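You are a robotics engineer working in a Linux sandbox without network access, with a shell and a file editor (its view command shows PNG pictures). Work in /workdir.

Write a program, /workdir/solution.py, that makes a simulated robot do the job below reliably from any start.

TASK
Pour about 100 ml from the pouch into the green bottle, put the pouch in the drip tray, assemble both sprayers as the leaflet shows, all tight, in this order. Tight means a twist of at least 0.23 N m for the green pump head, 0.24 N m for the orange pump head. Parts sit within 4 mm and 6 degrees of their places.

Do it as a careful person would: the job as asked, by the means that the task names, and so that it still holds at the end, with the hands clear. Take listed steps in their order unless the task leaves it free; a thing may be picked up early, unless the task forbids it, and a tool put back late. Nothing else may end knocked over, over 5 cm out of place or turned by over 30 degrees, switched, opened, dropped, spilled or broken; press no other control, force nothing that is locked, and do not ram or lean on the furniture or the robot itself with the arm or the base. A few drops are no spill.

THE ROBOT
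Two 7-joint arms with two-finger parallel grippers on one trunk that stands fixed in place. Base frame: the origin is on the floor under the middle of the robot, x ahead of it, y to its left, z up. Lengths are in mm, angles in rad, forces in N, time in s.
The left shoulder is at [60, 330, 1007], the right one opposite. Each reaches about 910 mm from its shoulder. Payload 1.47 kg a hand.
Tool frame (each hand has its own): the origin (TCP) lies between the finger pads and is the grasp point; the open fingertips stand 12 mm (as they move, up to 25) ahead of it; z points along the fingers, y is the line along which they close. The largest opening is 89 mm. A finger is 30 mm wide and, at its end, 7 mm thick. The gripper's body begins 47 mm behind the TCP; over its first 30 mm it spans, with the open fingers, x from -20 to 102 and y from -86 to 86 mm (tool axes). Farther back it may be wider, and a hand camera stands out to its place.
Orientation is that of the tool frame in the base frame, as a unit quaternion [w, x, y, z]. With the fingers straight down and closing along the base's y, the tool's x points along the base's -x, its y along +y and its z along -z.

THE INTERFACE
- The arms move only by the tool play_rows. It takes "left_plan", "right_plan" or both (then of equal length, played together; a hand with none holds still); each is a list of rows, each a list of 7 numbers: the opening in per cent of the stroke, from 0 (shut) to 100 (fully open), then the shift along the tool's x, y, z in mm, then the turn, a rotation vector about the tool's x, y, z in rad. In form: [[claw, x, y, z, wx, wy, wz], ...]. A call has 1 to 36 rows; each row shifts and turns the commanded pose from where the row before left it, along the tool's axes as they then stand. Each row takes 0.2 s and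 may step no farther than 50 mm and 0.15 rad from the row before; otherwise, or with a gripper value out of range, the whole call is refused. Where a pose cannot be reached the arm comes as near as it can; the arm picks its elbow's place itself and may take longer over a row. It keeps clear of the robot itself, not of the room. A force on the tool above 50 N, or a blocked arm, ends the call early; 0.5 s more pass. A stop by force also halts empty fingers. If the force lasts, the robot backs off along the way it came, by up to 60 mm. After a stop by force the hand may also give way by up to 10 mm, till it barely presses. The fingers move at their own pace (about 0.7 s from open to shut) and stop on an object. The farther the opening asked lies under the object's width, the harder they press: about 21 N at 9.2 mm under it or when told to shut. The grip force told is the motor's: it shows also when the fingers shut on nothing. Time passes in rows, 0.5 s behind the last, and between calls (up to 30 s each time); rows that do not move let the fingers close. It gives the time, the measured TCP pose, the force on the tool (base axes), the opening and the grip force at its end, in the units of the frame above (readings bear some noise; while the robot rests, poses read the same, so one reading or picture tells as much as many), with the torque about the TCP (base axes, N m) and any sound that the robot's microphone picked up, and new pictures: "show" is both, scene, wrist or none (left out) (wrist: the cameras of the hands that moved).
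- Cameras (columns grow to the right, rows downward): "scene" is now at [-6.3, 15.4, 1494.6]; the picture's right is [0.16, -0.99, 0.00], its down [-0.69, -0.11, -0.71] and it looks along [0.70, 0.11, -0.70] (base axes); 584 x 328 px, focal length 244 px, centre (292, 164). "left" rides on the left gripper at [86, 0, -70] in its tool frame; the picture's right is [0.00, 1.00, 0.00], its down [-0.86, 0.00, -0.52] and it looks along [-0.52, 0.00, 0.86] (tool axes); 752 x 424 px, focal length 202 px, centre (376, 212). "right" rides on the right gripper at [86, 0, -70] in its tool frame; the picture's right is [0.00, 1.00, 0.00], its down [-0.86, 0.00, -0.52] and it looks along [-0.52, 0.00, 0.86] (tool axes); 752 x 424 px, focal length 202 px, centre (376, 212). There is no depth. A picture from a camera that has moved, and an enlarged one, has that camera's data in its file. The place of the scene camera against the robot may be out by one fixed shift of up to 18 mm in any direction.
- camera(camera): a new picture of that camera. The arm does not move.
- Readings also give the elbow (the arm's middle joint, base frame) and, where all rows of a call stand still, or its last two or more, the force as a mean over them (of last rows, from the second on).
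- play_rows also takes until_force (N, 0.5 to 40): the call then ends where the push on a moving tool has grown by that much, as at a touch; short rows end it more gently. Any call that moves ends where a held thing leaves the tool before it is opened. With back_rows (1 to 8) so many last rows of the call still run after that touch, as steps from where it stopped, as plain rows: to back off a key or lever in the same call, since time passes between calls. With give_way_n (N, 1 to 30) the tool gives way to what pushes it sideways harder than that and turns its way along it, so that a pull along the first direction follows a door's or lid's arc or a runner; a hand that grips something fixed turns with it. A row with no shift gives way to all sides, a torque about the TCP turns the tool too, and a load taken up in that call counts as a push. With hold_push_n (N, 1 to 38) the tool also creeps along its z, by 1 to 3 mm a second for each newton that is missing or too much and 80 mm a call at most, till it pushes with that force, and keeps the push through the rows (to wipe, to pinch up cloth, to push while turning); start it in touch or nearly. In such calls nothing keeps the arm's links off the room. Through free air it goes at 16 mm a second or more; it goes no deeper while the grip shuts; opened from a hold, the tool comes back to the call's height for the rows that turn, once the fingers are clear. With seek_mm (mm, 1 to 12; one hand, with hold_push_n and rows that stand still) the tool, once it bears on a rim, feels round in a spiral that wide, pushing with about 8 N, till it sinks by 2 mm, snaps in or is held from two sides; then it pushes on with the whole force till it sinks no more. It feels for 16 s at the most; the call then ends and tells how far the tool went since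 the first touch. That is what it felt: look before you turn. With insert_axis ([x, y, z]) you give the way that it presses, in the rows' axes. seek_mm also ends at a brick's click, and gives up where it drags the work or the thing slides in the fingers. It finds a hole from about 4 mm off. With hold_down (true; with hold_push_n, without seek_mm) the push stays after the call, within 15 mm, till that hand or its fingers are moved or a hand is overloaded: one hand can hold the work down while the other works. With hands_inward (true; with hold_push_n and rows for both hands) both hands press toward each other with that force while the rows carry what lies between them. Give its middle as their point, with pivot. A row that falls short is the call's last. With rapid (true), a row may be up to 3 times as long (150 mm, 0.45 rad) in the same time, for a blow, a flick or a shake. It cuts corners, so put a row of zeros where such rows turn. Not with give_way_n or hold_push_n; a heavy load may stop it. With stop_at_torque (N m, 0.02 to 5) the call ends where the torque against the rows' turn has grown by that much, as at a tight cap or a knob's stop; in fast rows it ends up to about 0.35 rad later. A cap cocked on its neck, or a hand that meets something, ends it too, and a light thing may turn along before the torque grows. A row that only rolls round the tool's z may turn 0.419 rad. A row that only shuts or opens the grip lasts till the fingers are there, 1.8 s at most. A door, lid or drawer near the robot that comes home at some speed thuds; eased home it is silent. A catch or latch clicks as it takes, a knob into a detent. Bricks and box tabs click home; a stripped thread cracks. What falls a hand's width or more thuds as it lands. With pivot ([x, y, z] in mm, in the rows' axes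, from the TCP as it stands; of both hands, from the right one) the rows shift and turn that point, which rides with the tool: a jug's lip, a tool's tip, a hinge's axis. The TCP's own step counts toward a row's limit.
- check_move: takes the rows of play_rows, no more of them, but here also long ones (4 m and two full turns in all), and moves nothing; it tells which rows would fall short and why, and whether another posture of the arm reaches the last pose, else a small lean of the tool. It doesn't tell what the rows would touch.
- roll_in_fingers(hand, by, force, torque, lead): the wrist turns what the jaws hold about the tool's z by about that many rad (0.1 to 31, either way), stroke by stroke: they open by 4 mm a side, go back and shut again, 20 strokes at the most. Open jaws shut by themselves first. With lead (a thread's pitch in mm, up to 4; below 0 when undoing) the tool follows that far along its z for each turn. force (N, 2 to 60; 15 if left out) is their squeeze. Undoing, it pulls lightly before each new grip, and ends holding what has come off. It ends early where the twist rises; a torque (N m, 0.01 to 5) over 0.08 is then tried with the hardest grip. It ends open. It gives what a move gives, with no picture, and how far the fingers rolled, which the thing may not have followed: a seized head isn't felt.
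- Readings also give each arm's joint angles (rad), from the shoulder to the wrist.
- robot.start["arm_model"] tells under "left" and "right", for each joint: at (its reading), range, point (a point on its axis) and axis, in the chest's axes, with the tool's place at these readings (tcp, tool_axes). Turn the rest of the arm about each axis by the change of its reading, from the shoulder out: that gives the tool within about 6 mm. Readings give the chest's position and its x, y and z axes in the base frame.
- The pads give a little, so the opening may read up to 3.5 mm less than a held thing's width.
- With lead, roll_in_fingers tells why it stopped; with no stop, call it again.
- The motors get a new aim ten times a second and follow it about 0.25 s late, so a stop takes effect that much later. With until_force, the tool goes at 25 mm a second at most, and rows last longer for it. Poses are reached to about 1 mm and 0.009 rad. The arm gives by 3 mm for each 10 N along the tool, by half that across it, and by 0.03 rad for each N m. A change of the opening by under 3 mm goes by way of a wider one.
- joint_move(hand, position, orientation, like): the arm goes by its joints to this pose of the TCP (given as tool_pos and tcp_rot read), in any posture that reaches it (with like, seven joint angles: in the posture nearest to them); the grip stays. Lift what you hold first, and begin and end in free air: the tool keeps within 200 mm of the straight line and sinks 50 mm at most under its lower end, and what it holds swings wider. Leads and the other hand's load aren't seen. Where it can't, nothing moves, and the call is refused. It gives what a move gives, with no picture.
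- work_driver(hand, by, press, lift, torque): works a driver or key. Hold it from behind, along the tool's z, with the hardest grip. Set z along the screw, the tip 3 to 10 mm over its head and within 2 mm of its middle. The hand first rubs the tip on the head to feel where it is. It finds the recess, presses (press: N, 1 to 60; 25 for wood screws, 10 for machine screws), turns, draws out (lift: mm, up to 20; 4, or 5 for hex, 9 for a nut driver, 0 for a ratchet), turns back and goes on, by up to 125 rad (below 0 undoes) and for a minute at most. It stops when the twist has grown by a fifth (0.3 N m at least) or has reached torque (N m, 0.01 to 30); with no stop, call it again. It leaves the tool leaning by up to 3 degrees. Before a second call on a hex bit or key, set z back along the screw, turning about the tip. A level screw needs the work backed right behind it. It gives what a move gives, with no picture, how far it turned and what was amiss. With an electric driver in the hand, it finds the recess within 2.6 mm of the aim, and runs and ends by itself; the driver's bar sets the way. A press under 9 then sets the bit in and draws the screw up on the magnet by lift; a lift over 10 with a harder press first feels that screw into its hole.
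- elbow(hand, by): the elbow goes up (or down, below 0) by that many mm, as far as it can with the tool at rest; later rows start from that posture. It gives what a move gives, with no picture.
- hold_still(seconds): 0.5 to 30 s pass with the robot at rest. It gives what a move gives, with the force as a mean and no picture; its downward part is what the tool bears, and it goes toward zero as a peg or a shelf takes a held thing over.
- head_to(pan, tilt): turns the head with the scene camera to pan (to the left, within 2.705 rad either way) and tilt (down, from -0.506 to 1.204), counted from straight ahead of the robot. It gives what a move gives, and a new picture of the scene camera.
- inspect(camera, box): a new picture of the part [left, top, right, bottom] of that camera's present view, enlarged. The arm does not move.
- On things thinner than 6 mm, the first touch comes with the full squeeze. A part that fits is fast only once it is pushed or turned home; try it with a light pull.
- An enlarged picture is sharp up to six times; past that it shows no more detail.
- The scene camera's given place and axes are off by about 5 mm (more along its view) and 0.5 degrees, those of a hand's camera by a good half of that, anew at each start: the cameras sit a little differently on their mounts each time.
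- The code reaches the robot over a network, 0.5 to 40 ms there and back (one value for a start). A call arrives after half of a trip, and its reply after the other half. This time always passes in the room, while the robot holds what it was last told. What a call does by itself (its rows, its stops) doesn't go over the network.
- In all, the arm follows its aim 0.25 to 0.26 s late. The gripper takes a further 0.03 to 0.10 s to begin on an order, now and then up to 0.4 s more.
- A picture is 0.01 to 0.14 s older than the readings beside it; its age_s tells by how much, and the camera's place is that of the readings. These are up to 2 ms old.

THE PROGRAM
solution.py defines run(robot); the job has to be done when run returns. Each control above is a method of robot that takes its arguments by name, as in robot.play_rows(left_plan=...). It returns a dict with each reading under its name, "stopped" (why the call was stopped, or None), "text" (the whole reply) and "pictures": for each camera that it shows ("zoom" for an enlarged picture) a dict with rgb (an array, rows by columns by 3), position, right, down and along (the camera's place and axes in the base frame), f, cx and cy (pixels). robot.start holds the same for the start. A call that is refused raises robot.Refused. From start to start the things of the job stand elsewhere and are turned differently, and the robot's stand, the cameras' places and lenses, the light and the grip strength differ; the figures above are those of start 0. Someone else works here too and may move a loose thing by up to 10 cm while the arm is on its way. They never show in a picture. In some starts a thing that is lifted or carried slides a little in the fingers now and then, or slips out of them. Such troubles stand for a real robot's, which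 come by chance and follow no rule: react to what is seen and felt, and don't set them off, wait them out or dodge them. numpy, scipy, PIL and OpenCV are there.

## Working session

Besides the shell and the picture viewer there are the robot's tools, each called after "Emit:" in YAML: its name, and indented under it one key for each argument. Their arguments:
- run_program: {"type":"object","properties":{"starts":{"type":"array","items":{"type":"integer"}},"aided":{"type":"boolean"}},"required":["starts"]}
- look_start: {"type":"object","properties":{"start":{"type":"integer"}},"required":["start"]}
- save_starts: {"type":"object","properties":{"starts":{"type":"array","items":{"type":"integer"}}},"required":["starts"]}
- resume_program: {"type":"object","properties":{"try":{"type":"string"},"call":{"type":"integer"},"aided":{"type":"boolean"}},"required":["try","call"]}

Start 0 reads:
t: 0.0
left_tool_pos: [333.0, 206.3, 1242.0]
left_tcp_rot: [0.0, 0.0, 1.0, 0.0]
left_force: [0.9, 0.9, 0.7]
left_torque: [0.01, 0.0, 0.04]
left_width: 88.9
left_gripper_force: 0.0
left_joint angles: [1.367, -0.538, -0.529, 1.613, -0.286, 1.99, -2.358]
left_elbow: [63.3, 442.8, 1283.0]
right_tool_pos: [368.7, -131.7, 1187.1]
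right_tcp_rot: [0.0, 0.0, 1.0, 0.0]
right_force: [0.6, -0.9, 0.9]
right_torque: [0.0, 0.01, 0.03]
right_width: 88.9
right_gripper_force: 0.0
right_joint angles: [1.049, -0.319, -0.361, 1.702, -0.113, 1.74, -2.456]
right_elbow: [52.1, -379.9, 1299.6]
chest position: [-0.0, 0.0, 1007.1]
chest axes: [[1.0, 0.0, 0.0], [0.0, 1.0, 0.0], [0.0, 0.0, 1.0]]
head pan, tilt: [0.159, 0.778]
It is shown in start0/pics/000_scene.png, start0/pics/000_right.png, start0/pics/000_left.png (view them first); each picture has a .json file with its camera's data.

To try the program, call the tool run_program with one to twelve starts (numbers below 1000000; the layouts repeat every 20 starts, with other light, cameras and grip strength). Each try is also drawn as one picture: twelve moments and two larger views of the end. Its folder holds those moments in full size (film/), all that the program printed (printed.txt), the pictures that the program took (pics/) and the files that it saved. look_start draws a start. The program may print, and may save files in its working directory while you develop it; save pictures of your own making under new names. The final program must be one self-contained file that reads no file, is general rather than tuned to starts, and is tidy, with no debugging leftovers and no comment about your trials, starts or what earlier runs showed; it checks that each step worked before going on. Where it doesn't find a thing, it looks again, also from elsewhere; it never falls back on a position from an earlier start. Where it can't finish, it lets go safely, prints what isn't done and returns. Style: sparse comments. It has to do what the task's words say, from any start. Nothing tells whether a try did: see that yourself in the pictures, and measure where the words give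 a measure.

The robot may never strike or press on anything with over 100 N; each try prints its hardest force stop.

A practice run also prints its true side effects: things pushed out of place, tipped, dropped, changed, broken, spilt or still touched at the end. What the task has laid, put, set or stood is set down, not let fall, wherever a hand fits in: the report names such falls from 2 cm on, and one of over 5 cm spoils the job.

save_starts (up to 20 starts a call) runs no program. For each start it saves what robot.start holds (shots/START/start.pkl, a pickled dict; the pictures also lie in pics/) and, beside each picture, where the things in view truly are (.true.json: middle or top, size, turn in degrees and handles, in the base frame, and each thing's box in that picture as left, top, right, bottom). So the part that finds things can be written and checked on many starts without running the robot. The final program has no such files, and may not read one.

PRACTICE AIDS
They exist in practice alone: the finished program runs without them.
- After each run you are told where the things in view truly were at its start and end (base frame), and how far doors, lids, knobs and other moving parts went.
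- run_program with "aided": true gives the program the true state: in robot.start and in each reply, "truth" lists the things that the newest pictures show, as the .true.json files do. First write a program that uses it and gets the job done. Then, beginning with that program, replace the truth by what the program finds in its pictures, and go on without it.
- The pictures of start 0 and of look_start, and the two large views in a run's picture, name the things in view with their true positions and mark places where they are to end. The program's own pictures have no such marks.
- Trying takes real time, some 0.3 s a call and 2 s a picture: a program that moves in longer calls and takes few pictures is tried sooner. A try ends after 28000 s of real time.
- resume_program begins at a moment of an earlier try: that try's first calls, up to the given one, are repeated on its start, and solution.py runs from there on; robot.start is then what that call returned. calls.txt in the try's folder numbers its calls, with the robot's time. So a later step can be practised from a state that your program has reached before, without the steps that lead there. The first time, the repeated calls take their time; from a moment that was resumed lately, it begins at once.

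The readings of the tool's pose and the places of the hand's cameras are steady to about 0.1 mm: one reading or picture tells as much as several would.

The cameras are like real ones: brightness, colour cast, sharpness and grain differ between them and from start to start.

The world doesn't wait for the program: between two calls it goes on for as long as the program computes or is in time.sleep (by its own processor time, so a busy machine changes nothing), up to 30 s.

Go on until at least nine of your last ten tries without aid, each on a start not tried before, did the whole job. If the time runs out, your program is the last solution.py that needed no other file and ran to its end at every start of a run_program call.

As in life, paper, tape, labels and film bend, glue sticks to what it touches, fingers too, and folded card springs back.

```bash
cd /workdir; ls -laR . | head -50; cat start0/pics/*.json; nproc; free -g; python3 -c "import cv2, scipy, numpy; print(cv2.__version__, scipy.__version__, numpy.__version__)"; python3 --version
```

```text
.:
total 16
drwxr-xr-x  4 agent agent 4096 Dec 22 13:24 .
drwxr-xr-x 22 root  root  4096 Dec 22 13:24 ..
drwxr-xr-x  2 agent agent 4096 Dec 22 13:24 pics
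drwxr-xr-x  3 agent agent 4096 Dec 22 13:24 start0

./pics:
total 8
drwxr-xr-x 2 agent agent 4096 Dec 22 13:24 .
drwxr-xr-x 4 agent agent 4096 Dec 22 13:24 ..

./start0:
total 12
drwxr-xr-x 3 agent agent 4096 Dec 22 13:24 .
drwxr-xr-x 4 agent agent 4096 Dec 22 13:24 ..
drwxr-xr-x 2 agent agent 4096 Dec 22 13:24 pics

./start0/pics:
total 1076
drwxr-xr-x 2 agent agent   4096 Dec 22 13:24 .
drwxr-xr-x 3 agent agent   4096 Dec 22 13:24 ..
-rw-r--r-- 1 agent agent    191 Jan  1  1970 000_left.json
-rw-r--r-- 1 agent agent 395759 Jan  1  1970 000_left.png
-rw-r--r-- 1 agent agent    195 Jan  1  1970 000_right.json
-rw-r--r-- 1 agent agent 416091 Jan  1  1970 000_right.png
-rw-r--r-- 1 agent agent    194 Jan  1  1970 000_scene.json
-rw-r--r-- 1 agent agent 265851 Jan  1  1970 000_scene.png
{"position": [247.1, 205.8, 1312.9], "right": [-0.002, 1.0, -0.0003], "down": [0.856, 0.0018, 0.5169], "along": [0.5169, 0.0008, -0.856], "f": 202.2, "cx": 376.0, "cy": 212.0, "age_s": 0.089}{"position": [282.5, -131.6, 1257.2], "right": [-0.0021, 1.0, -0.0003], "down": [0.8556, 0.0019, 0.5176], "along": [0.5176, 0.0008, -0.8556], "f": 202.2, "cx": 376.0, "cy": 212.0, "age_s": 0.091}{"position": [-6.3, 15.4, 1494.6], "right": [0.1583, -0.9874, 0.0], "down": [-0.6929, -0.1111, -0.7124], "along": [0.7034, 0.1128, -0.7018], "f": 244.2, "cx": 292.0, "cy": 164.0, "age_s": 0.077}2
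               total        used        free      shared  buff/cache   available
Mem:               3           0           3           0           0           3
Swap:              0           0           0
4.12.0 1.16.1 2.3.5
Python 3.13.15
```

View /workdir/start0/pics/000_scene.png

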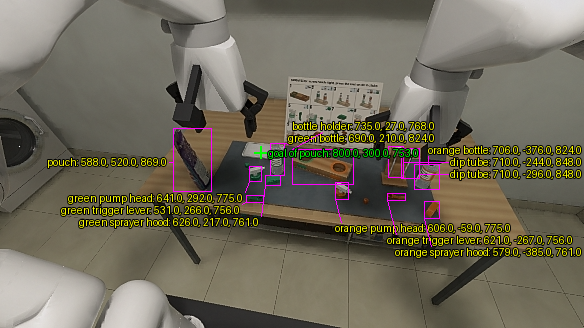

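View /workdir/start0/pics/000_right.png

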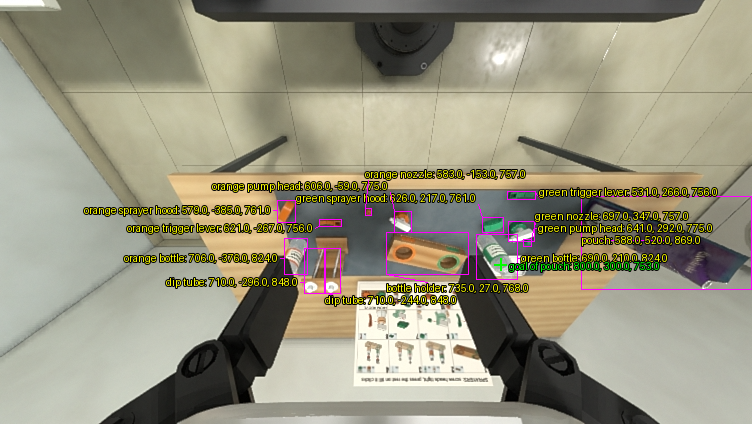

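View /workdir/start0/pics/000_left.png

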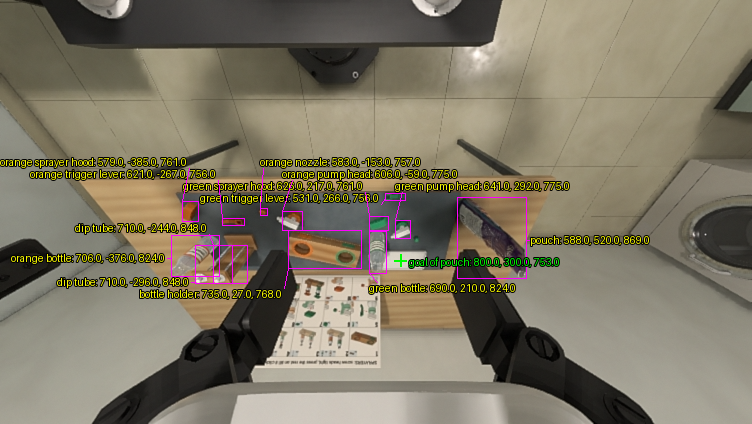

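Emit:
save_starts:
  starts: [0,1,2,3,4,5,6,7,8,9,10,11,12,13,14,15,16,17,18,19]

```text
shots/0: start.pkl, pics/000_scene.true.json, pics/000_right.true.json, pics/000_left.true.json
shots/1: start.pkl, pics/000_scene.true.json, pics/000_right.true.json, pics/000_left.true.json
shots/2: start.pkl, pics/000_scene.true.json, pics/000_right.true.json, pics/000_left.true.json
shots/3: start.pkl, pics/000_scene.true.json, pics/000_right.true.json, pics/000_left.true.json
shots/4: start.pkl, pics/000_scene.true.json, pics/000_right.true.json, pics/000_left.true.json
shots/5: start.pkl, pics/000_scene.true.json, pics/000_right.true.json, pics/000_left.true.json
shots/6: start.pkl, pics/000_scene.true.json, pics/000_right.true.json, pics/000_left.true.json
shots/7: start.pkl, pics/000_scene.true.json, pics/000_right.true.json, pics/000_left.true.json
shots/8: start.pkl, pics/000_scene.true.json, pics/000_right.true.json, pics/000_left.true.json
shots/9: start.pkl, pics/000_scene.true.json, pics/000_right.true.json, pics/000_left.true.json
shots/10: start.pkl, pics/000_scene.true.json, pics/000_right.true.json, pics/000_left.true.json
shots/11: start.pkl, pics/000_scene.true.json, pics/000_right.true.json, pics/000_left.true.json
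shots/12: start.pkl, pics/000_scene.true.json, pics/000_right.true.json, pics/000_left.true.json
shots/13: start.pkl, pics/000_scene.true.json, pics/000_right.true.json, pics/000_left.true.json
shots/14: start.pkl, pics/000_scene.true.json, pics/000_right.true.json, pics/000_left.true.json
shots/15: start.pkl, pics/000_scene.true.json, pics/000_right.true.json, pics/000_left.true.json
shots/16: start.pkl, pics/000_scene.true.json, pics/000_right.true.json, pics/000_left.true.json
shots/17: start.pkl, pics/000_scene.true.json, pics/000_right.true.json, pics/000_left.true.json
shots/18: start.pkl, pics/000_scene.true.json, pics/000_right.true.json, pics/000_left.true.json
shots/19: start.pkl, pics/000_scene.true.json, pics/000_right.true.json, pics/000_left.true.json
```

```bash
cd /workdir; ls -R shots | head -30; cat shots/0/pics/*scene.true.json; python3 -c "
import pickle
d=pickle.load(open('shots/0/start.pkl','rb'))
for k,v in d.items():
    if k!='pictures': print(k, ':', v)
print({k:{a:(b.shape if a=='rgb' else b) for a,b in v.items()} for k,v in d['pictures'].items()})
"
```

```text
shots:
0
1
10
11
12
13
14
15
16
17
18
19
2
3
4
5
6
7
8
9

shots/0:
pics
start.pkl

shots/0/pics:
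000_left.json
000_left.png
000_left.true.json
{"time_s": 0.0, "things": [{"name": "pouch", "centre": [588.0, 520.0, 869.0], "size": [126.0, 56.0, 251.0], "yaw": 25.0, "tilt": 9, "foot_top_z": [737.0, 1000.0], "box": [173, 128, 211, 191]}, {"name": "green bottle", "centre": [690.0, 210.0, 824.0], "size": [52.0, 52.0, 150.0], "yaw": -90.0, "tilt": 0, "foot_top_z": [749.0, 899.0], "box": [270, 143, 284, 175]}, {"name": "spray drip", "top": [800.0, 300.0, 753.0], "size": [174.0, 89.0], "yaw": -90.0}, {"name": "bottle holder", "centre": [735.0, 27.0, 768.0], "size": [240.0, 84.0, 38.0], "yaw": -106.0, "tilt": 0, "foot_top_z": [749.0, 787.0], "box": [292, 149, 353, 184]}, {"name": "dip tube", "centre": [710.0, -244.0, 848.0], "size": [33.0, 33.0, 156.0], "yaw": -90.0, "tilt": 0, "foot_top_z": [770.0, 926.0], "box": [388, 146, 403, 177]}, {"name": "orange bottle", "centre": [706.0, -376.0, 824.0], "size": [52.0, 52.0, 150.0], "yaw": -141.0, "tilt": 0, "foot_top_z": [749.0, 899.0], "box": [414, 164, 439, 189]}, {"name": "dip tube", "centre": [710.0, -296.0, 848.0], "size": [33.0, 33.0, 156.0], "yaw": -90.0, "tilt": 0, "foot_top_z": [770.0, 926.0], "box": [401, 148, 419, 178]}, {"name": "green pump head", "centre": [641.0, 292.0, 775.0], "size": [46.0, 42.0, 52.0], "yaw": -62.0, "tilt": 0, "foot_top_z": [749.0, 801.0], "box": [249, 166, 261, 181]}, {"name": "green trigger lever", "centre": [531.0, 266.0, 756.0], "size": [63.0, 19.0, 14.0], "yaw": 94.0, "tilt": 0, "foot_top_z": [749.0, 763.0], "box": [246, 195, 263, 202]}, {"name": "green nozzle", "centre": [697.0, 347.0, 757.0], "size": [18.0, 18.0, 17.0], "yaw": -148.0, "tilt": 0, "foot_top_z": [749.0, 766.0]}, {"name": "green sprayer hood", "centre": [626.0, 217.0, 761.0], "size": [61.0, 23.0, 25.0], "yaw": -68.0, "tilt": 0, "foot_top_z":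 [749.0, 773.0], "box": [265, 175, 280, 185]}, {"name": "orange pump head", "centre": [606.0, -59.0, 775.0], "size": [46.0, 42.0, 52.0], "yaw": -122.0, "tilt": 0, "foot_top_z": [749.0, 801.0], "box": [335, 182, 348, 199]}, {"name": "orange trigger lever", "centre": [621.0, -267.0, 756.0], "size": [63.0, 19.0, 14.0], "yaw": -94.0, "tilt": 0, "foot_top_z": [749.0, 763.0], "box": [387, 193, 405, 200]}, {"name": "orange nozzle", "centre": [583.0, -153.0, 757.0], "size": [18.0, 18.0, 17.0], "yaw": -100.0, "tilt": 0, "foot_top_z": [749.0, 766.0]}, {"name": "orange sprayer hood", "centre": [579.0, -385.0, 761.0], "size": [61.0, 23.0, 25.0], "yaw": -35.0, "tilt": 0, "foot_top_z": [749.0, 773.0], "box": [424, 201, 439, 218]}]}stopped : None
text : t: 0.0
left_tool_pos: [333.0, 206.3, 1242.0]
left_tcp_rot: [0.0, 0.0, 1.0, 0.0]
left_force: [0.9, 0.9, 0.7]
left_torque: [0.01, 0.0, 0.04]
left_width: 88.9
left_gripper_force: 0.0
left_joint angles: [1.367, -0.538, -0.529, 1.613, -0.286, 1.99, -2.358]
left_elbow: [63.3, 442.8, 1283.0]
right_tool_pos: [368.7, -131.7, 1187.1]
right_tcp_rot: [0.0, 0.0, 1.0, 0.0]
right_force: [0.6, -0.9, 0.9]
right_torque: [0.0, 0.01, 0.03]
right_width: 88.9
right_gripper_force: 0.0
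right_joint angles: [1.049, -0.319, -0.361, 1.702, -0.113, 1.74, -2.456]
right_elbow: [52.1, -379.9, 1299.6]
chest position: [-0.0, 0.0, 1007.1]
chest axes: [[1.0, 0.0, 0.0], [0.0, 1.0, 0.0], [0.0, 0.0, 1.0]]
head pan, tilt: [0.159, 0.778]
t : 0.0
left_tool_pos : [333.0, 206.3, 1242.0]
left_tcp_rot : [0.0, 0.0, 1.0, 0.0]
left_force : [0.9, 0.9, 0.7]
left_torque : [0.01, 0.0, 0.04]
left_width : 88.9
left_gripper_force : 0.0
left_joint angles : [1.367, -0.538, -0.529, 1.613, -0.286, 1.99, -2.358]
left_elbow : [63.3, 442.8, 1283.0]
right_tool_pos : [368.7, -131.7, 1187.1]
right_tcp_rot : [0.0, 0.0, 1.0, 0.0]
right_force : [0.6, -0.9, 0.9]
right_torque : [0.0, 0.01, 0.03]
right_width : 88.9
right_gripper_force : 0.0
right_joint angles : [1.049, -0.319, -0.361, 1.702, -0.113, 1.74, -2.456]
right_elbow : [52.1, -379.9, 1299.6]
chest position : [-0.0, 0.0, 1007.1]
chest axes : [[1.0, 0.0, 0.0], [0.0, 1.0, 0.0], [0.0, 0.0, 1.0]]
head pan, tilt : [0.159, 0.778]
arm_model : {'left': {'at': [1.36659, -0.53704, -0.52814, 1.61216, -0.28554, 1.98933, -2.35846], 'range': [[-3.05433, 3.05433], [-2.02458, 2.05949], [-3.05433, 3.05433], [-0.05236, 3.15905], [-3.05433, 3.05433], [-1.65806, 3.10669], [-3.05433, 3.05433]], 'point': [[60.0, 330.0, 0.0], [60.0, 330.0, 0.0], [29.6, 476.8, 251.8], [63.4, 444.0, 275.0], [279.3, 259.9, 481.9], [279.3, 259.9, 481.9], [333.1, 206.3, 384.9]], 'axis': [[0.0, 0.0, -1.0], [0.9792, 0.2028, 0.0], [0.1037, -0.5009, -0.8593], [0.7579, 0.5992, -0.2578], [-0.6478, 0.6447, -0.4059], [0.7056, 0.7087, -0.0003], [0.0006, -0.0001, 1.0]], 'slides': [False, False, False, False, False, False, False], 'tcp': [333.0, 206.4, 235.1], 'tool_axes': [[-1.0, 0.0, 0.0006], [0.0, 1.0, 0.0001], [-0.0006, 0.0001, -1.0]]}, 'right': {'at': [1.04894, -0.32027, -0.36041, 1.70135, -0.11292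, 1.74009, -2.45533], 'range': [[-3.05433, 3.05433], [-2.02458, 2.05949], [-3.05433, 3.05433], [-0.05236, 3.15905], [-3.05433, 3.05433], [-1.65806, 3.10669], [-3.05433, 3.05433]], 'point': [[60.0, -330.0, 0.0], [60.0, -330.0, 0.0], [14.0, -410.0, 278.1], [53.3, -378.8, 293.6], [310.0, -179.8, 427.2], [310.0, -179.8, 427.2], [368.8, -131.7, 330.2]], 'axis': [[0.0, 0.0, 1.0], [-0.8669, 0.4985, 0.0], [-0.1569, -0.2729, 0.9492], [-0.6443, 0.7567, 0.111], [0.7626, 0.6246, 0.1686], [-0.6336, 0.7736, 0.0], [0.0, 0.0, -1.0]], 'slides': [False, False, False, False, False, False, False], 'tcp': [368.8, -131.7, 180.4], 'tool_axes': [[-1.0, 0.0, 0.0], [0.0, 1.0, 0.0], [0.0, 0.0, -1.0]]}}
{'scene': {'position': array([  -6.3,   15.4, 1494.6]), 'right': array([ 0.1583, -0.9874,  0.    ]), 'down': array([-0.6929, -0.1111, -0.7124]), 'along': array([ 0.7034,  0.1128, -0.7018]), 'f': 244.2, 'cx': 292.0, 'cy': 164.0, 'age_s': 0.077, 'rgb': (328, 584, 3)}, 'right': {'position': array([ 282.5, -131.6, 1257.2]), 'right': array([-2.1e-03,  1.0e+00, -3.0e-04]), 'down': array([0.8556, 0.0019, 0.5176]), 'along': array([ 5.176e-01,  8.000e-04, -8.556e-01]), 'f': 202.2, 'cx': 376.0, 'cy': 212.0, 'age_s': 0.091, 'rgb': (424, 752, 3)}, 'left': {'position': array([ 247.1,  205.8, 1312.9]), 'right': array([-2.e-03,  1.e+00, -3.e-04]), 'down': array([0.856 , 0.0018, 0.5169]), 'along': array([ 5.169e-01,  8.000e-04, -8.560e-01]), 'f': 202.2, 'cx': 376.0, 'cy': 212.0, 'age_s': 0.089, 'rgb': (424, 752, 3)}}
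```

```bash
cd /workdir; cat > truth_all.py <<'E'
import json,glob,collections
rows=collections.defaultdict(list)
for s in range(20):
    seen={}
    for f in glob.glob(f'shots/{s}/pics/*.true.json'):
        for t in json.load(open(f))['things']:
            k=(t['name'],tuple(t.get('centre',t.get('top'))))
            seen[k]=t
    for k,t in sorted(seen.items()):
        rows[k[0]].append((s,k[1],t['size'],t['yaw'],t.get('tilt'),t.get('foot_top_z')))
for n,r in rows.items():
    print(n)
    for x in r: print('  ',*x)
E
python3 truth_all.py
```

```text
bottle holder
   0 (735.0, 27.0, 768.0) [240.0, 84.0, 38.0] -106.0 0 [749.0, 787.0]
   1 (653.0, 31.0, 768.0) [240.0, 84.0, 38.0] -89.0 0 [749.0, 787.0]
   2 (681.0, -47.0, 768.0) [240.0, 84.0, 38.0] 82.0 0 [749.0, 787.0]
   3 (702.0, 33.0, 768.0) [240.0, 84.0, 38.0] -91.0 0 [749.0, 787.0]
   4 (748.0, 32.0, 768.0) [240.0, 84.0, 38.0] -173.0 0 [749.0, 787.0]
   5 (783.0, -70.0, 768.0) [240.0, 84.0, 38.0] 78.0 0 [749.0, 787.0]
   6 (689.0, -23.0, 768.0) [240.0, 84.0, 38.0] -90.0 0 [749.0, 787.0]
   7 (735.0, 113.0, 768.0) [240.0, 84.0, 38.0] -9.0 0 [749.0, 787.0]
   8 (685.0, -158.0, 768.0) [240.0, 84.0, 38.0] -1.0 0 [749.0, 787.0]
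   9 (814.0, -60.0, 768.0) [240.0, 84.0, 38.0] 94.0 0 [749.0, 787.0]
   10 (690.0, -20.0, 768.0) [240.0, 84.0, 38.0] -90.0 0 [749.0, 787.0]
   11 (731.0, -52.0, 768.0) [240.0, 84.0, 38.0] -90.0 0 [749.0, 787.0]
   12 (654.0, 2.0, 768.0) [240.0, 84.0, 38.0] 100.0 0 [749.0, 787.0]
   13 (767.0, -84.0, 768.0) [240.0, 84.0, 38.0] 71.0 0 [749.0, 787.0]
   14 (799.0, 31.0, 768.0) [240.0, 84.0, 38.0] -91.0 0 [749.0, 787.0]
   15 (718.0, 75.0, 768.0) [240.0, 84.0, 38.0] -9.0 0 [749.0, 787.0]
   16 (690.0, 30.0, 768.0) [240.0, 84.0, 38.0] -90.0 0 [749.0, 787.0]
   17 (746.0, -123.0, 768.0) [240.0, 84.0, 38.0] 31.0 0 [749.0, 787.0]
   18 (690.0, 30.0, 768.0) [240.0, 84.0, 38.0] -90.0 0 [749.0, 787.0]
   19 (690.0, 30.0, 768.0) [240.0, 84.0, 38.0] -90.0 0 [749.0, 787.0]
dip tube
   0 (710.0, -296.0, 848.0) [33.0, 33.0, 156.0] -90.0 0 [770.0, 926.0]
   0 (710.0, -244.0, 848.0) [33.0, 33.0, 156.0] -90.0 0 [770.0, 926.0]
   1 (710.0, -296.0, 848.0) [33.0, 33.0, 156.0] -90.0 0 [770.0, 926.0]
   1 (710.0, -244.0, 848.0) [33.0, 33.0, 156.0] -90.0 0 [770.0, 926.0]
   2 (711.0, -393.0, 848.0) [33.0, 33.0, 156.0] -91.0 0 [770.0, 926.0]
   2 (712.0, -341.0, 848.0) [33.0, 33.0, 156.0] -91.0 0 [770.0, 926.0]
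   3 (717.0, -293.0, 848.0) [33.0, 33.0, 156.0] -91.0 0 [770.0, 926.0]
   3 (718.0, -241.0, 848.0) [33.0, 33.0, 156.0] -91.0 0 [770.0, 926.0]
   4 (710.0, -296.0, 848.0) [33.0, 33.0, 156.0] -90.0 0 [770.0, 926.0]
   4 (710.0, -244.0, 848.0) [33.0, 33.0, 156.0] -90.0 0 [770.0, 926.0]
   5 (710.0, -396.0, 848.0) [33.0, 33.0, 156.0] -90.0 0 [770.0, 926.0]
   5 (710.0, -344.0, 848.0) [33.0, 33.0, 156.0] -90.0 0 [770.0, 926.0]
   6 (709.0, -349.0, 848.0) [33.0, 33.0, 156.0] -90.0 0 [770.0, 926.0]
   6 (709.0, -297.0, 848.0) [33.0, 33.0, 156.0] -90.0 0 [770.0, 926.0]
   7 (710.0, -196.0, 848.0) [33.0, 33.0, 156.0] -90.0 0 [770.0, 926.0]
   7 (710.0, -144.0, 848.0) [33.0, 33.0, 156.0] -90.0 0 [770.0, 926.0]
   8 (710.0, -396.0, 848.0) [33.0, 33.0, 156.0] -90.0 0 [770.0, 926.0]
   8 (710.0, -344.0, 848.0) [33.0, 33.0, 156.0] -90.0 0 [770.0, 926.0]
   9 (715.0, -298.0, 848.0) [33.0, 33.0, 156.0] -90.0 0 [770.0, 926.0]
   9 (715.0, -246.0, 848.0) [33.0, 33.0, 156.0] -90.0 0 [770.0, 926.0]
   10 (710.0, -346.0, 848.0) [33.0, 33.0, 156.0] -90.0 0 [770.0, 926.0]
   10 (710.0, -294.0, 848.0) [33.0, 33.0, 156.0] -90.0 0 [770.0, 926.0]
   11 (710.0, -396.0, 848.0) [33.0, 33.0, 156.0] -90.0 0 [770.0, 926.0]
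   11 (710.0, -344.0, 848.0) [33.0, 33.0, 156.0] -90.0 0 [770.0, 926.0]
   12 (719.0, -275.0, 848.0) [33.0, 33.0, 156.0] -88.0 0 [770.0, 926.0]
   12 (721.0, -327.0, 848.0) [33.0, 33.0, 156.0] -88.0 0 [770.0, 926.0]
   13 (710.0, -396.0, 848.0) [33.0, 33.0, 156.0] -90.0 0 [770.0, 926.0]
   13 (710.0, -344.0, 848.0) [33.0, 33.0, 156.0] -90.0 0 [770.0, 926.0]
   14 (710.0, -296.0, 848.0) [33.0, 33.0, 156.0] -90.0 0 [770.0, 926.0]
   14 (710.0, -244.0, 848.0) [33.0, 33.0, 156.0] -90.0 0 [770.0, 926.0]
   15 (760.0, -296.0, 848.0) [33.0, 33.0, 156.0] -90.0 0 [770.0, 926.0]
   15 (760.0, -244.0, 848.0) [33.0, 33.0, 156.0] -90.0 0 [770.0, 926.0]
   16 (710.0, -296.0, 848.0) [33.0, 33.0, 156.0] -90.0 0 [770.0, 926.0]
   16 (710.0, -244.0, 848.0) [33.0, 33.0, 156.0] -90.0 0 [770.0, 926.0]
   17 (710.0, -396.0, 848.0) [33.0, 33.0, 156.0] -90.0 0 [770.0, 926.0]
   17 (710.0, -344.0, 848.0) [33.0, 33.0, 156.0] -90.0 0 [770.0, 926.0]
   18 (710.0, -296.0, 848.0) [33.0, 33.0, 156.0] -90.0 0 [770.0, 926.0]
   18 (710.0, -244.0, 848.0) [33.0, 33.0, 156.0] -90.0 0 [770.0, 926.0]
   19 (710.0, -296.0, 848.0) [33.0, 33.0, 156.0] -90.0 0 [770.0, 926.0]
   19 (710.0, -244.0, 848.0) [33.0, 33.0, 156.0] -90.0 0 [770.0, 926.0]
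green bottle
   0 (690.0, 210.0, 824.0) [52.0, 52.0, 150.0] -90.0 0 [749.0, 899.0]
   1 (775.0, 120.0, 824.0) [52.0, 52.0, 150.0] -78.0 0 [749.0, 899.0]
   2 (703.0, 161.0, 824.0) [52.0, 52.0, 150.0] -116.0 0 [749.0, 899.0]
   3 (575.0, 358.0, 824.0) [52.0, 52.0, 150.0] 174.0 0 [749.0, 899.0]
   4 (621.0, 167.0, 824.0) [52.0, 52.0, 150.0] -172.0 0 [749.0, 899.0]
   5 (659.0, -16.0, 824.0) [52.0, 52.0, 150.0] -79.0 0 [749.0, 899.0]
   6 (533.0, 216.0, 824.0) [52.0, 52.0, 150.0] -116.0 0 [749.0, 899.0]
   7 (689.0, 222.0, 824.0) [52.0, 52.0, 150.0] -96.0 0 [749.0, 899.0]
   8 (730.0, -3.0, 824.0) [52.0, 52.0, 150.0] 82.0 0 [749.0, 899.0]
   9 (694.0, 208.0, 824.0) [52.0, 52.0, 150.0] -90.0 0 [749.0, 899.0]
   10 (788.0, 14.0, 824.0) [52.0, 52.0, 150.0] -4.0 0 [749.0, 899.0]
   11 (570.0, 152.0, 824.0) [52.0, 52.0, 150.0] 50.0 0 [749.0, 899.0]
   12 (797.0, 99.0, 824.0) [52.0, 52.0, 150.0] -148.0 0 [749.0, 899.0]
   13 (551.0, -113.0, 824.0) [52.0, 52.0, 150.0] -17.0 0 [749.0, 899.0]
   14 (636.0, 141.0, 824.0) [52.0, 52.0, 150.0] 5.0 0 [749.0, 899.0]
   15 (697.0, 182.0, 824.0) [52.0, 52.0, 150.0] 94.0 0 [749.0, 899.0]
   16 (576.0, 310.0, 824.0) [52.0, 52.0, 150.0] -94.0 0 [749.0, 899.0]
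   17 (576.0, 22.0, 824.0) [52.0, 52.0, 150.0] -20.0 0 [749.0, 899.0]
   18 (679.0, 223.0, 824.0) [52.0, 52.0, 150.0] 87.0 0 [749.0, 899.0]
   19 (799.0, 1.0, 824.0) [52.0, 52.0, 150.0] -5.0 0 [749.0, 899.0]
green nozzle
   0 (697.0, 347.0, 757.0) [18.0, 18.0, 17.0] -148.0 0 [749.0, 766.0]
   1 (694.0, 270.0, 757.0) [18.0, 18.0, 17.0] 97.0 0 [749.0, 766.0]
   3 (638.0, 352.0, 757.0) [18.0, 18.0, 17.0] 25.0 0 [749.0, 766.0]
   4 (574.0, 531.0, 748.0) [18.0, 18.0, 17.0] -110.0 0 [740.0, 757.0]
   5 (548.0, -63.0, 757.0) [18.0, 18.0, 17.0] 144.0 0 [749.0, 766.0]
   6 (550.0, 447.0, 748.0) [18.0, 18.0, 17.0] 26.0 180 [740.0, 757.0]
   7 (718.0, 297.0, 757.0) [18.0, 18.0, 17.0] -179.0 0 [749.0, 766.0]
   9 (666.0, 26.0, 757.0) [18.0, 18.0, 17.0] 2.0 0 [749.0, 766.0]
   11 (673.0, 257.0, 757.0) [18.0, 18.0, 17.0] -79.0 0 [749.0, 766.0]
   12 (746.0, 167.0, 757.0) [18.0, 18.0, 17.0] -6.0 0 [749.0, 766.0]
   14 (624.0, 403.0, 757.0) [18.0, 18.0, 17.0] -65.0 0 [749.0, 766.0]
   15 (654.0, 331.0, 757.0) [18.0, 18.0, 17.0] 167.0 0 [749.0, 766.0]
   17 (490.0, -34.0, 749.0) [18.0, 18.0, 17.0] -111.0 94 [736.0, 761.0]
   18 (488.0, 45.0, 748.0) [18.0, 18.0, 17.0] -63.0 180 [740.0, 757.0]
   19 (497.0, 153.0, 748.0) [18.0, 18.0, 17.0] -116.0 0 [740.0, 757.0]
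green pump head
   0 (641.0, 292.0, 775.0) [46.0, 42.0, 52.0] -62.0 0 [749.0, 801.0]
   1 (571.0, 539.0, 757.0) [46.0, 42.0, 52.0] -166.0 111 [728.0, 786.0]
   2 (588.0, 208.0, 775.0) [46.0, 42.0, 52.0] 37.0 0 [749.0, 801.0]
   3 (567.0, 208.0, 775.0) [46.0, 42.0, 52.0] 45.0 0 [749.0, 801.0]
   4 (540.0, 231.0, 775.0) [46.0, 42.0, 52.0] -103.0 0 [749.0, 801.0]
   5 (577.0, 85.0, 775.0) [46.0, 42.0, 52.0] 137.0 0 [749.0, 801.0]
   6 (504.0, -13.0, 771.0) [46.0, 42.0, 52.0] 16.0 19 [738.0, 805.0]
   7 (527.0, 301.0, 775.0) [46.0, 42.0, 52.0] -5.0 0 [749.0, 801.0]
   8 (697.0, 192.0, 775.0) [46.0, 42.0, 52.0] 95.0 0 [749.0, 801.0]
   9 (537.0, 253.0, 775.0) [46.0, 42.0, 52.0] 44.0 0 [749.0, 801.0]
   10 (605.0, -36.0, 775.0) [46.0, 42.0, 52.0] -61.0 0 [749.0, 801.0]
   11 (543.0, 73.0, 775.0) [46.0, 42.0, 52.0] -11.0 0 [749.0, 801.0]
   12 (588.0, 338.0, 775.0) [46.0, 42.0, 52.0] -38.0 0 [749.0, 801.0]
   13 (648.0, 5.0, 775.0) [46.0, 42.0, 52.0] 12.0 0 [749.0, 801.0]
   14 (528.0, 284.0, 775.0) [46.0, 42.0, 52.0] 156.0 0 [749.0, 801.0]
   15 (674.0, -41.0, 775.0) [46.0, 42.0, 52.0] -58.0 0 [749.0, 801.0]
   16 (556.0, 166.0, 775.0) [46.0, 42.0, 52.0] 93.0 0 [749.0, 801.0]
   17 (550.0, 91.0, 775.0) [46.0, 42.0, 52.0] 89.0 0 [749.0, 801.0]
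   18 (586.0, 130.0, 775.0) [46.0, 42.0, 52.0] -52.0 0 [749.0, 801.0]
   19 (637.0, 491.0, 770.0) [46.0, 42.0, 52.0] -46.0 14 [738.0, 803.0]
green sprayer hood
   0 (626.0, 217.0, 761.0) [61.0, 23.0, 25.0] -68.0 0 [749.0, 773.0]
   1 (581.0, 254.0, 761.0) [61.0, 23.0, 25.0] -105.0 0 [749.0, 773.0]
   2 (607.0, 283.0, 761.0) [61.0, 23.0, 25.0] 21.0 0 [749.0, 773.0]
   3 (514.0, 108.0, 758.0) [61.0, 23.0, 25.0] 25.0 12 [740.0, 775.0]
   4 (622.0, 305.0, 761.0) [61.0, 23.0, 25.0] 68.0 0 [749.0, 773.0]
   5 (581.0, 177.0, 761.0) [61.0, 23.0, 25.0] 37.0 0 [749.0, 773.0]
   6 (596.0, 45.0, 761.0) [61.0, 23.0, 25.0] 81.0 0 [749.0, 773.0]
   7 (614.0, 452.0, 761.0) [61.0, 23.0, 25.0] -82.0 0 [749.0, 773.0]
   8 (524.0, 356.0, 761.0) [61.0, 23.0, 25.0] -134.0 0 [749.0, 773.0]
   9 (683.0, 135.0, 761.0) [61.0, 23.0, 25.0] -100.0 0 [749.0, 773.0]
   10 (651.0, 412.0, 761.0) [61.0, 23.0, 25.0] -129.0 0 [749.0, 773.0]
   11 (690.0, 405.0, 752.0) [61.0, 23.0, 25.0] 3.0 0 [740.0, 764.0]
   12 (546.0, 478.0, 752.0) [61.0, 23.0, 25.0] 150.0 0 [740.0, 764.0]
   13 (514.0, 7.0, 760.0) [61.0, 23.0, 25.0] -23.0 15 [740.0, 780.0]
   14 (550.0, 203.0, 761.0) [61.0, 23.0, 25.0] -28.0 0 [749.0, 773.0]
   15 (661.0, 495.0, 756.0) [61.0, 23.0, 25.0] 120.0 11 [738.0, 775.0]
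   16 (612.0, 425.0, 761.0) [61.0, 23.0, 25.0] -159.0 0 [749.0, 773.0]
   17 (537.0, 364.0, 761.0) [61.0, 23.0, 25.0] 37.0 0 [749.0, 773.0]
   18 (595.0, 244.0, 761.0) [61.0, 23.0, 25.0] -59.0 0 [749.0, 773.0]
   19 (539.0, 391.0, 761.0) [61.0, 23.0, 25.0] 128.0 0 [749.0, 773.0]
green trigger lever
   0 (531.0, 266.0, 756.0) [63.0, 19.0, 14.0] 94.0 0 [749.0, 763.0]
   1 (507.0, 71.0, 747.0) [63.0, 19.0, 14.0] -95.0 0 [740.0, 754.0]
   2 (529.0, 9.0, 756.0) [63.0, 19.0, 14.0] 135.0 0 [749.0, 763.0]
   3 (813.0, 120.0, 756.0) [63.0, 19.0, 14.0] 156.0 0 [749.0, 763.0]
   4 (512.0, -184.0, 752.0) [63.0, 19.0, 14.0] 119.0 34 [732.0, 772.0]
   5 (646.0, -102.0, 756.0) [63.0, 19.0, 14.0] -117.0 0 [749.0, 763.0]
   6 (791.0, -39.0, 756.0) [63.0, 19.0, 14.0] -75.0 0 [749.0, 763.0]
   7 (500.0, -47.0, 747.0) [63.0, 19.0, 14.0] -88.0 0 [740.0, 754.0]
   8 (529.0, 268.0, 756.0) [63.0, 19.0, 14.0] 175.0 0 [749.0, 763.0]
   9 (615.0, -188.0, 756.0) [63.0, 19.0, 14.0] -133.0 0 [749.0, 763.0]
   10 (520.0, -181.0, 756.0) [63.0, 19.0, 14.0] -106.0 0 [749.0, 763.0]
   11 (616.0, -21.0, 756.0) [63.0, 19.0, 14.0] -103.0 0 [749.0, 763.0]
   12 (583.0, 219.0, 756.0) [63.0, 19.0, 14.0] -152.0 0 [749.0, 763.0]
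   13 (527.0, 100.0, 756.0) [63.0, 19.0, 14.0] 53.0 0 [749.0, 763.0]
   14 (595.0, 43.0, 756.0) [63.0, 19.0, 14.0] -150.0 0 [749.0, 763.0]
   15 (558.0, 113.0, 747.0) [63.0, 19.0, 14.0] 77.0 0 [740.0, 754.0]
   16 (513.0, 96.0, 753.0) [63.0, 19.0, 14.0] 122.0 35 [732.0, 774.0]
   17 (591.0, 313.0, 756.0) [63.0, 19.0, 14.0] 4.0 0 [749.0, 763.0]
   18 (504.0, 148.0, 750.0) [63.0, 19.0, 14.0] 117.0 21 [735.0, 765.0]
   19 (567.0, 133.0, 756.0) [63.0, 19.0, 14.0] -75.0 0 [749.0, 763.0]
orange bottle
   0 (706.0, -376.0, 824.0) [52.0, 52.0, 150.0] -141.0 0 [749.0, 899.0]
   1 (607.0, -307.0, 824.0) [52.0, 52.0, 150.0] 68.0 0 [749.0, 899.0]
   2 (796.0, -157.0, 824.0) [52.0, 52.0, 150.0] 15.0 0 [749.0, 899.0]
   3 (669.0, -166.0, 824.0) [52.0, 52.0, 150.0] 125.0 0 [749.0, 899.0]
   4 (667.0, -401.0, 824.0) [52.0, 52.0, 150.0] -58.0 0 [749.0, 899.0]
   5 (535.0, 5.0, 824.0) [52.0, 52.0, 150.0] 148.0 0 [749.0, 899.0]
   6 (731.0, -436.0, 824.0) [52.0, 52.0, 150.0] -24.0 0 [749.0, 899.0]
   7 (750.0, -278.0, 824.0) [52.0, 52.0, 150.0] 41.0 0 [749.0, 899.0]
   8 (794.0, -283.0, 824.0) [52.0, 52.0, 150.0] 70.0 0 [749.0, 899.0]
   9 (656.0, -367.0, 824.0) [52.0, 52.0, 150.0] -25.0 0 [749.0, 899.0]
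   10 (653.0, -550.0, 766.0) [52.0, 52.0, 150.0] -180.0 90 [731.0, 801.0]
   11 (590.0, -438.0, 824.0) [52.0, 52.0, 150.0] 146.0 0 [749.0, 899.0]
   12 (519.0, 54.0, 824.0) [52.0, 52.0, 150.0] -158.0 0 [749.0, 899.0]
   13 (549.0, -493.0, 824.0) [52.0, 52.0, 150.0] 67.0 0 [749.0, 899.0]
   14 (644.0, -389.0, 824.0) [52.0, 52.0, 150.0] 14.0 0 [749.0, 899.0]
   15 (672.0, -330.0, 824.0) [52.0, 52.0, 150.0] -52.0 0 [749.0, 899.0]
   16 (788.0, 39.0, 824.0) [52.0, 52.0, 150.0] 8.0 0 [749.0, 899.0]
   17 (739.0, -282.0, 824.0) [52.0, 52.0, 150.0] 88.0 0 [749.0, 899.0]
   18 (784.0, 8.0, 824.0) [52.0, 52.0, 150.0] 160.0 0 [749.0, 899.0]
   19 (546.0, 3.0, 824.0) [52.0, 52.0, 150.0] -154.0 0 [749.0, 899.0]
orange nozzle
   0 (583.0, -153.0, 757.0) [18.0, 18.0, 17.0] -100.0 0 [749.0, 766.0]
   1 (577.0, -57.0, 757.0) [18.0, 18.0, 17.0] -18.0 0 [749.0, 766.0]
   2 (493.0, -401.0, 748.0) [18.0, 18.0, 17.0] -121.0 0 [740.0, 757.0]
   3 (574.0, -25.0, 757.0) [18.0, 18.0, 17.0] -105.0 0 [749.0, 766.0]
   4 (570.0, -106.0, 757.0) [18.0, 18.0, 17.0] 83.0 0 [749.0, 766.0]
   5 (532.0, -293.0, 757.0) [18.0, 18.0, 17.0] 174.0 0 [749.0, 766.0]
   6 (669.0, -426.0, 757.0) [18.0, 18.0, 17.0] -76.0 0 [749.0, 766.0]
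   7 (546.0, -99.0, 757.0) [18.0, 18.0, 17.0] 135.0 0 [749.0, 766.0]
   8 (509.0, -233.0, 748.0) [18.0, 18.0, 17.0] 77.0 0 [740.0, 757.0]
   9 (510.0, -139.0, 748.0) [18.0, 18.0, 17.0] -168.0 0 [740.0, 757.0]
   10 (620.0, -272.0, 757.0) [18.0, 18.0, 17.0] 48.0 0 [749.0, 766.0]
   12 (751.0, -393.0, 757.0) [18.0, 18.0, 17.0] -156.0 0 [749.0, 766.0]
   13 (569.0, -50.0, 757.0) [18.0, 18.0, 17.0] -112.0 0 [749.0, 766.0]
   14 (547.0, -302.0, 757.0) [18.0, 18.0, 17.0] 15.0 0 [749.0, 766.0]
   16 (590.0, 37.0, 757.0) [18.0, 18.0, 17.0] -177.0 0 [749.0, 766.0]
   17 (542.0, -377.0, 757.0) [18.0, 18.0, 17.0] 9.0 0 [749.0, 766.0]
   18 (485.0, -93.0, 748.0) [18.0, 18.0, 17.0] 105.0 0 [740.0, 757.0]
orange pump head
   0 (606.0, -59.0, 775.0) [46.0, 42.0, 52.0] -122.0 0 [749.0, 801.0]
   1 (641.0, -392.0, 775.0) [46.0, 42.0, 52.0] 97.0 0 [749.0, 801.0]
   2 (530.0, -350.0, 775.0) [46.0, 42.0, 52.0] -176.0 0 [749.0, 801.0]
   3 (563.0, 30.0, 775.0) [46.0, 42.0, 52.0] -73.0 0 [749.0, 801.0]
   4 (582.0, -330.0, 775.0) [46.0, 42.0, 52.0] -140.0 0 [749.0, 801.0]
   5 (572.0, -509.0, 775.0) [46.0, 42.0, 52.0] 113.0 0 [749.0, 801.0]
   6 (680.0, -207.0, 775.0) [46.0, 42.0, 52.0] -116.0 0 [749.0, 801.0]
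   7 (636.0, -143.0, 775.0) [46.0, 42.0, 52.0] 163.0 0 [749.0, 801.0]
   8 (594.0, -319.0, 775.0) [46.0, 42.0, 52.0] 158.0 0 [749.0, 801.0]
   9 (695.0, -39.0, 775.0) [46.0, 42.0, 52.0] 109.0 0 [749.0, 801.0]
   10 (619.0, -375.0, 775.0) [46.0, 42.0, 52.0] 161.0 0 [749.0, 801.0]
   11 (545.0, -239.0, 775.0) [46.0, 42.0, 52.0] 63.0 0 [749.0, 801.0]
   12 (669.0, -415.0, 775.0) [46.0, 42.0, 52.0] -153.0 0 [749.0, 801.0]
   13 (602.0, -296.0, 775.0) [46.0, 42.0, 52.0] 162.0 0 [749.0, 801.0]
   14 (619.0, -314.0, 775.0) [46.0, 42.0, 52.0] 163.0 0 [749.0, 801.0]
   15 (588.0, -386.0, 775.0) [46.0, 42.0, 52.0] 93.0 0 [749.0, 801.0]
   16 (637.0, -363.0, 775.0) [46.0, 42.0, 52.0] 50.0 0 [749.0, 801.0]
   17 (634.0, -321.0, 775.0) [46.0, 42.0, 52.0] -161.0 0 [749.0, 801.0]
   18 (619.0, -166.0, 775.0) [46.0, 42.0, 52.0] 154.0 0 [749.0, 801.0]
   19 (557.0, -183.0, 775.0) [46.0, 42.0, 52.0] 82.0 0 [749.0, 801.0]
orange sprayer hood
   0 (579.0, -385.0, 761.0) [61.0, 23.0, 25.0] -35.0 0 [749.0, 773.0]
   1 (499.0, -306.0, 752.0) [61.0, 23.0, 25.0] -87.0 0 [740.0, 764.0]
   2 (768.0, -242.0, 761.0) [61.0, 23.0, 25.0] 88.0 0 [749.0, 773.0]
   3 (537.0, -379.0, 761.0) [61.0, 23.0, 25.0] 62.0 0 [749.0, 773.0]
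   4 (754.0, -362.0, 761.0) [61.0, 23.0, 25.0] -47.0 0 [749.0, 773.0]
   5 (622.0, -250.0, 761.0) [61.0, 23.0, 25.0] 24.0 0 [749.0, 773.0]
   6 (543.0, -469.0, 760.0) [61.0, 23.0, 25.0] 140.0 16 [740.0, 779.0]
   7 (805.0, -81.0, 761.0) [61.0, 23.0, 25.0] 132.0 0 [749.0, 773.0]
   8 (578.0, -248.0, 761.0) [61.0, 23.0, 25.0] -22.0 0 [749.0, 773.0]
   9 (535.0, -226.0, 761.0) [61.0, 23.0, 25.0] -16.0 0 [749.0, 773.0]
   10 (774.0, -363.0, 761.0) [61.0, 23.0, 25.0] 86.0 0 [749.0, 773.0]
   11 (509.0, -318.0, 758.0) [61.0, 23.0, 25.0] -142.0 17 [737.0, 779.0]
   12 (803.0, -249.0, 761.0) [61.0, 23.0, 25.0] -106.0 0 [749.0, 773.0]
   13 (760.0, -484.0, 761.0) [61.0, 23.0, 25.0] -30.0 0 [749.0, 773.0]
   14 (621.0, -232.0, 761.0) [61.0, 23.0, 25.0] 127.0 0 [749.0, 773.0]
   15 (663.0, -415.0, 760.0) [61.0, 23.0, 25.0] 130.0 16 [740.0, 781.0]
   16 (551.0, -385.0, 761.0) [61.0, 23.0, 25.0] 145.0 0 [749.0, 773.0]
   17 (535.0, -234.0, 761.0) [61.0, 23.0, 25.0] -126.0 0 [749.0, 773.0]
   18 (740.0, -388.0, 761.0) [61.0, 23.0, 25.0] 133.0 0 [749.0, 773.0]
   19 (523.0, -386.0, 761.0) [61.0, 23.0, 25.0] 156.0 0 [749.0, 773.0]
orange trigger lever
   0 (621.0, -267.0, 756.0) [63.0, 19.0, 14.0] -94.0 0 [749.0, 763.0]
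   1 (498.0, 221.0, 747.0) [63.0, 19.0, 14.0] 93.0 0 [740.0, 754.0]
   2 (584.0, -57.0, 756.0) [63.0, 19.0, 14.0] 92.0 0 [749.0, 763.0]
   3 (796.0, 33.0, 756.0) [63.0, 19.0, 14.0] 43.0 0 [749.0, 763.0]
   4 (546.0, 0.0, 756.0) [63.0, 19.0, 14.0] -75.0 0 [749.0, 763.0]
   5 (530.0, -142.0, 756.0) [63.0, 19.0, 14.0] -24.0 0 [749.0, 763.0]
   6 (807.0, -265.0, 756.0) [63.0, 19.0, 14.0] 120.0 0 [749.0, 763.0]
   7 (497.0, 146.0, 747.0) [63.0, 19.0, 14.0] 91.0 0 [740.0, 754.0]
   8 (492.0, -169.0, 747.0) [63.0, 19.0, 14.0] 92.0 0 [740.0, 754.0]
   9 (592.0, 17.0, 756.0) [63.0, 19.0, 14.0] -88.0 0 [749.0, 763.0]
   10 (524.0, 24.0, 756.0) [63.0, 19.0, 14.0] 28.0 0 [749.0, 763.0]
   11 (630.0, -118.0, 756.0) [63.0, 19.0, 14.0] 29.0 0 [749.0, 763.0]
   12 (617.0, -273.0, 756.0) [63.0, 19.0, 14.0] -102.0 0 [749.0, 763.0]
   13 (775.0, -263.0, 756.0) [63.0, 19.0, 14.0] 178.0 0 [749.0, 763.0]
   14 (513.0, 72.0, 753.0) [63.0, 19.0, 14.0] 122.0 35 [732.0, 774.0]
   15 (591.0, -242.0, 756.0) [63.0, 19.0, 14.0] -118.0 0 [749.0, 763.0]
   16 (618.0, 145.0, 756.0) [63.0, 19.0, 14.0] -91.0 0 [749.0, 763.0]
   17 (536.0, -90.0, 756.0) [63.0, 19.0, 14.0] 167.0 0 [749.0, 763.0]
   18 (731.0, -141.0, 756.0) [63.0, 19.0, 14.0] -74.0 0 [749.0, 763.0]
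   19 (499.0, -193.0, 747.0) [63.0, 19.0, 14.0] 80.0 0 [740.0, 754.0]
pouch
   0 (588.0, 520.0, 869.0) [126.0, 56.0, 251.0] 25.0 9 [737.0, 1000.0]
   1 (698.0, 378.0, 874.0) [126.0, 56.0, 251.0] 85.0 0 [749.0, 1000.0]
   2 (612.0, 417.0, 868.0) [126.0, 56.0, 251.0] -6.0 11 [739.0, 998.0]
   3 (700.0, 364.0, 874.0) [126.0, 56.0, 251.0] -82.0 0 [749.0, 1000.0]
   4 (644.0, 400.0, 874.0) [126.0, 56.0, 251.0] 172.0 0 [749.0, 1000.0]
   5 (661.0, 313.0, 874.0) [126.0, 56.0, 251.0] 74.0 0 [749.0, 1000.0]
   6 (697.0, 390.0, 874.0) [126.0, 56.0, 251.0] -91.0 0 [749.0, 1000.0]
   7 (628.0, 612.0, 869.0) [126.0, 56.0, 251.0] -14.0 11 [738.0, 1000.0]
   8 (675.0, 318.0, 874.0) [126.0, 56.0, 251.0] -79.0 0 [749.0, 1000.0]
   9 (661.0, 316.0, 874.0) [126.0, 56.0, 251.0] -93.0 0 [749.0, 1000.0]
   10 (568.0, 97.0, 874.0) [126.0, 56.0, 251.0] -174.0 0 [749.0, 1000.0]
   11 (625.0, 321.0, 874.0) [126.0, 56.0, 251.0] 176.0 0 [749.0, 1000.0]
   12 (670.0, 308.0, 874.0) [126.0, 56.0, 251.0] 92.0 0 [749.0, 1000.0]
   13 (568.0, 281.0, 874.0) [126.0, 56.0, 251.0] 160.0 0 [749.0, 1000.0]
   14 (685.0, 340.0, 874.0) [126.0, 56.0, 251.0] 90.0 0 [749.0, 1000.0]
   15 (730.0, 452.0, 874.0) [126.0, 56.0, 251.0] 88.0 0 [749.0, 1000.0]
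   16 (685.0, 340.0, 874.0) [126.0, 56.0, 251.0] 90.0 0 [749.0, 1000.0]
   17 (685.0, 240.0, 874.0) [126.0, 56.0, 251.0] 90.0 0 [749.0, 1000.0]
   18 (689.0, 353.0, 874.0) [126.0, 56.0, 251.0] -100.0 0 [749.0, 1000.0]
   19 (682.0, 233.0, 874.0) [126.0, 56.0, 251.0] -62.0 0 [749.0, 1000.0]
spray drip
   0 (800.0, 300.0, 753.0) [174.0, 89.0] -90.0 None None
   1 (800.0, 300.0, 753.0) [174.0, 89.0] -90.0 None None
   2 (807.0, 203.0, 753.0) [174.0, 89.0] -91.0 None None
   3 (815.0, 302.0, 753.0) [174.0, 89.0] -91.0 None None
   4 (800.0, 300.0, 753.0) [174.0, 89.0] -90.0 None None
   5 (800.0, 200.0, 753.0) [174.0, 89.0] -90.0 None None
   6 (789.0, 215.0, 753.0) [174.0, 89.0] 89.0 None None
   7 (800.0, 400.0, 753.0) [174.0, 89.0] -90.0 None None
   8 (800.0, 200.0, 753.0) [174.0, 89.0] -90.0 None None
   10 (800.0, 250.0, 753.0) [174.0, 89.0] -90.0 None None
   11 (800.0, 200.0, 753.0) [174.0, 89.0] -90.0 None None
   12 (770.0, 309.0, 753.0) [174.0, 89.0] 97.0 None None
   13 (769.0, 197.0, 753.0) [174.0, 89.0] 43.0 None None
   14 (800.0, 300.0, 753.0) [174.0, 89.0] -90.0 None None
   15 (850.0, 300.0, 753.0) [174.0, 89.0] -90.0 None None
   16 (800.0, 300.0, 753.0) [174.0, 89.0] -90.0 None None
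   17 (800.0, 200.0, 753.0) [174.0, 89.0] -90.0 None None
   18 (802.0, 198.0, 753.0) [174.0, 89.0] 92.0 None None
```

```bash
cd /workdir; cat > solution.py <<'E'
import numpy as np
def run(robot):
    r=robot.inspect(camera="scene", box=[280,70,390,132])
    print(r['text'])
    r=robot.inspect(camera="right", box=[345,275,505,390])
    r=robot.inspect(camera="right", box=[345,275,425,335])
    r=robot.inspect(camera="right", box=[420,275,505,335])
    r=robot.inspect(camera="right", box=[345,330,425,390])
    r=robot.inspect(camera="right", box=[420,330,505,390])
    print(r['text'], r['pictures']['zoom']['rgb'].shape)
E
```

```text
(no output)
```

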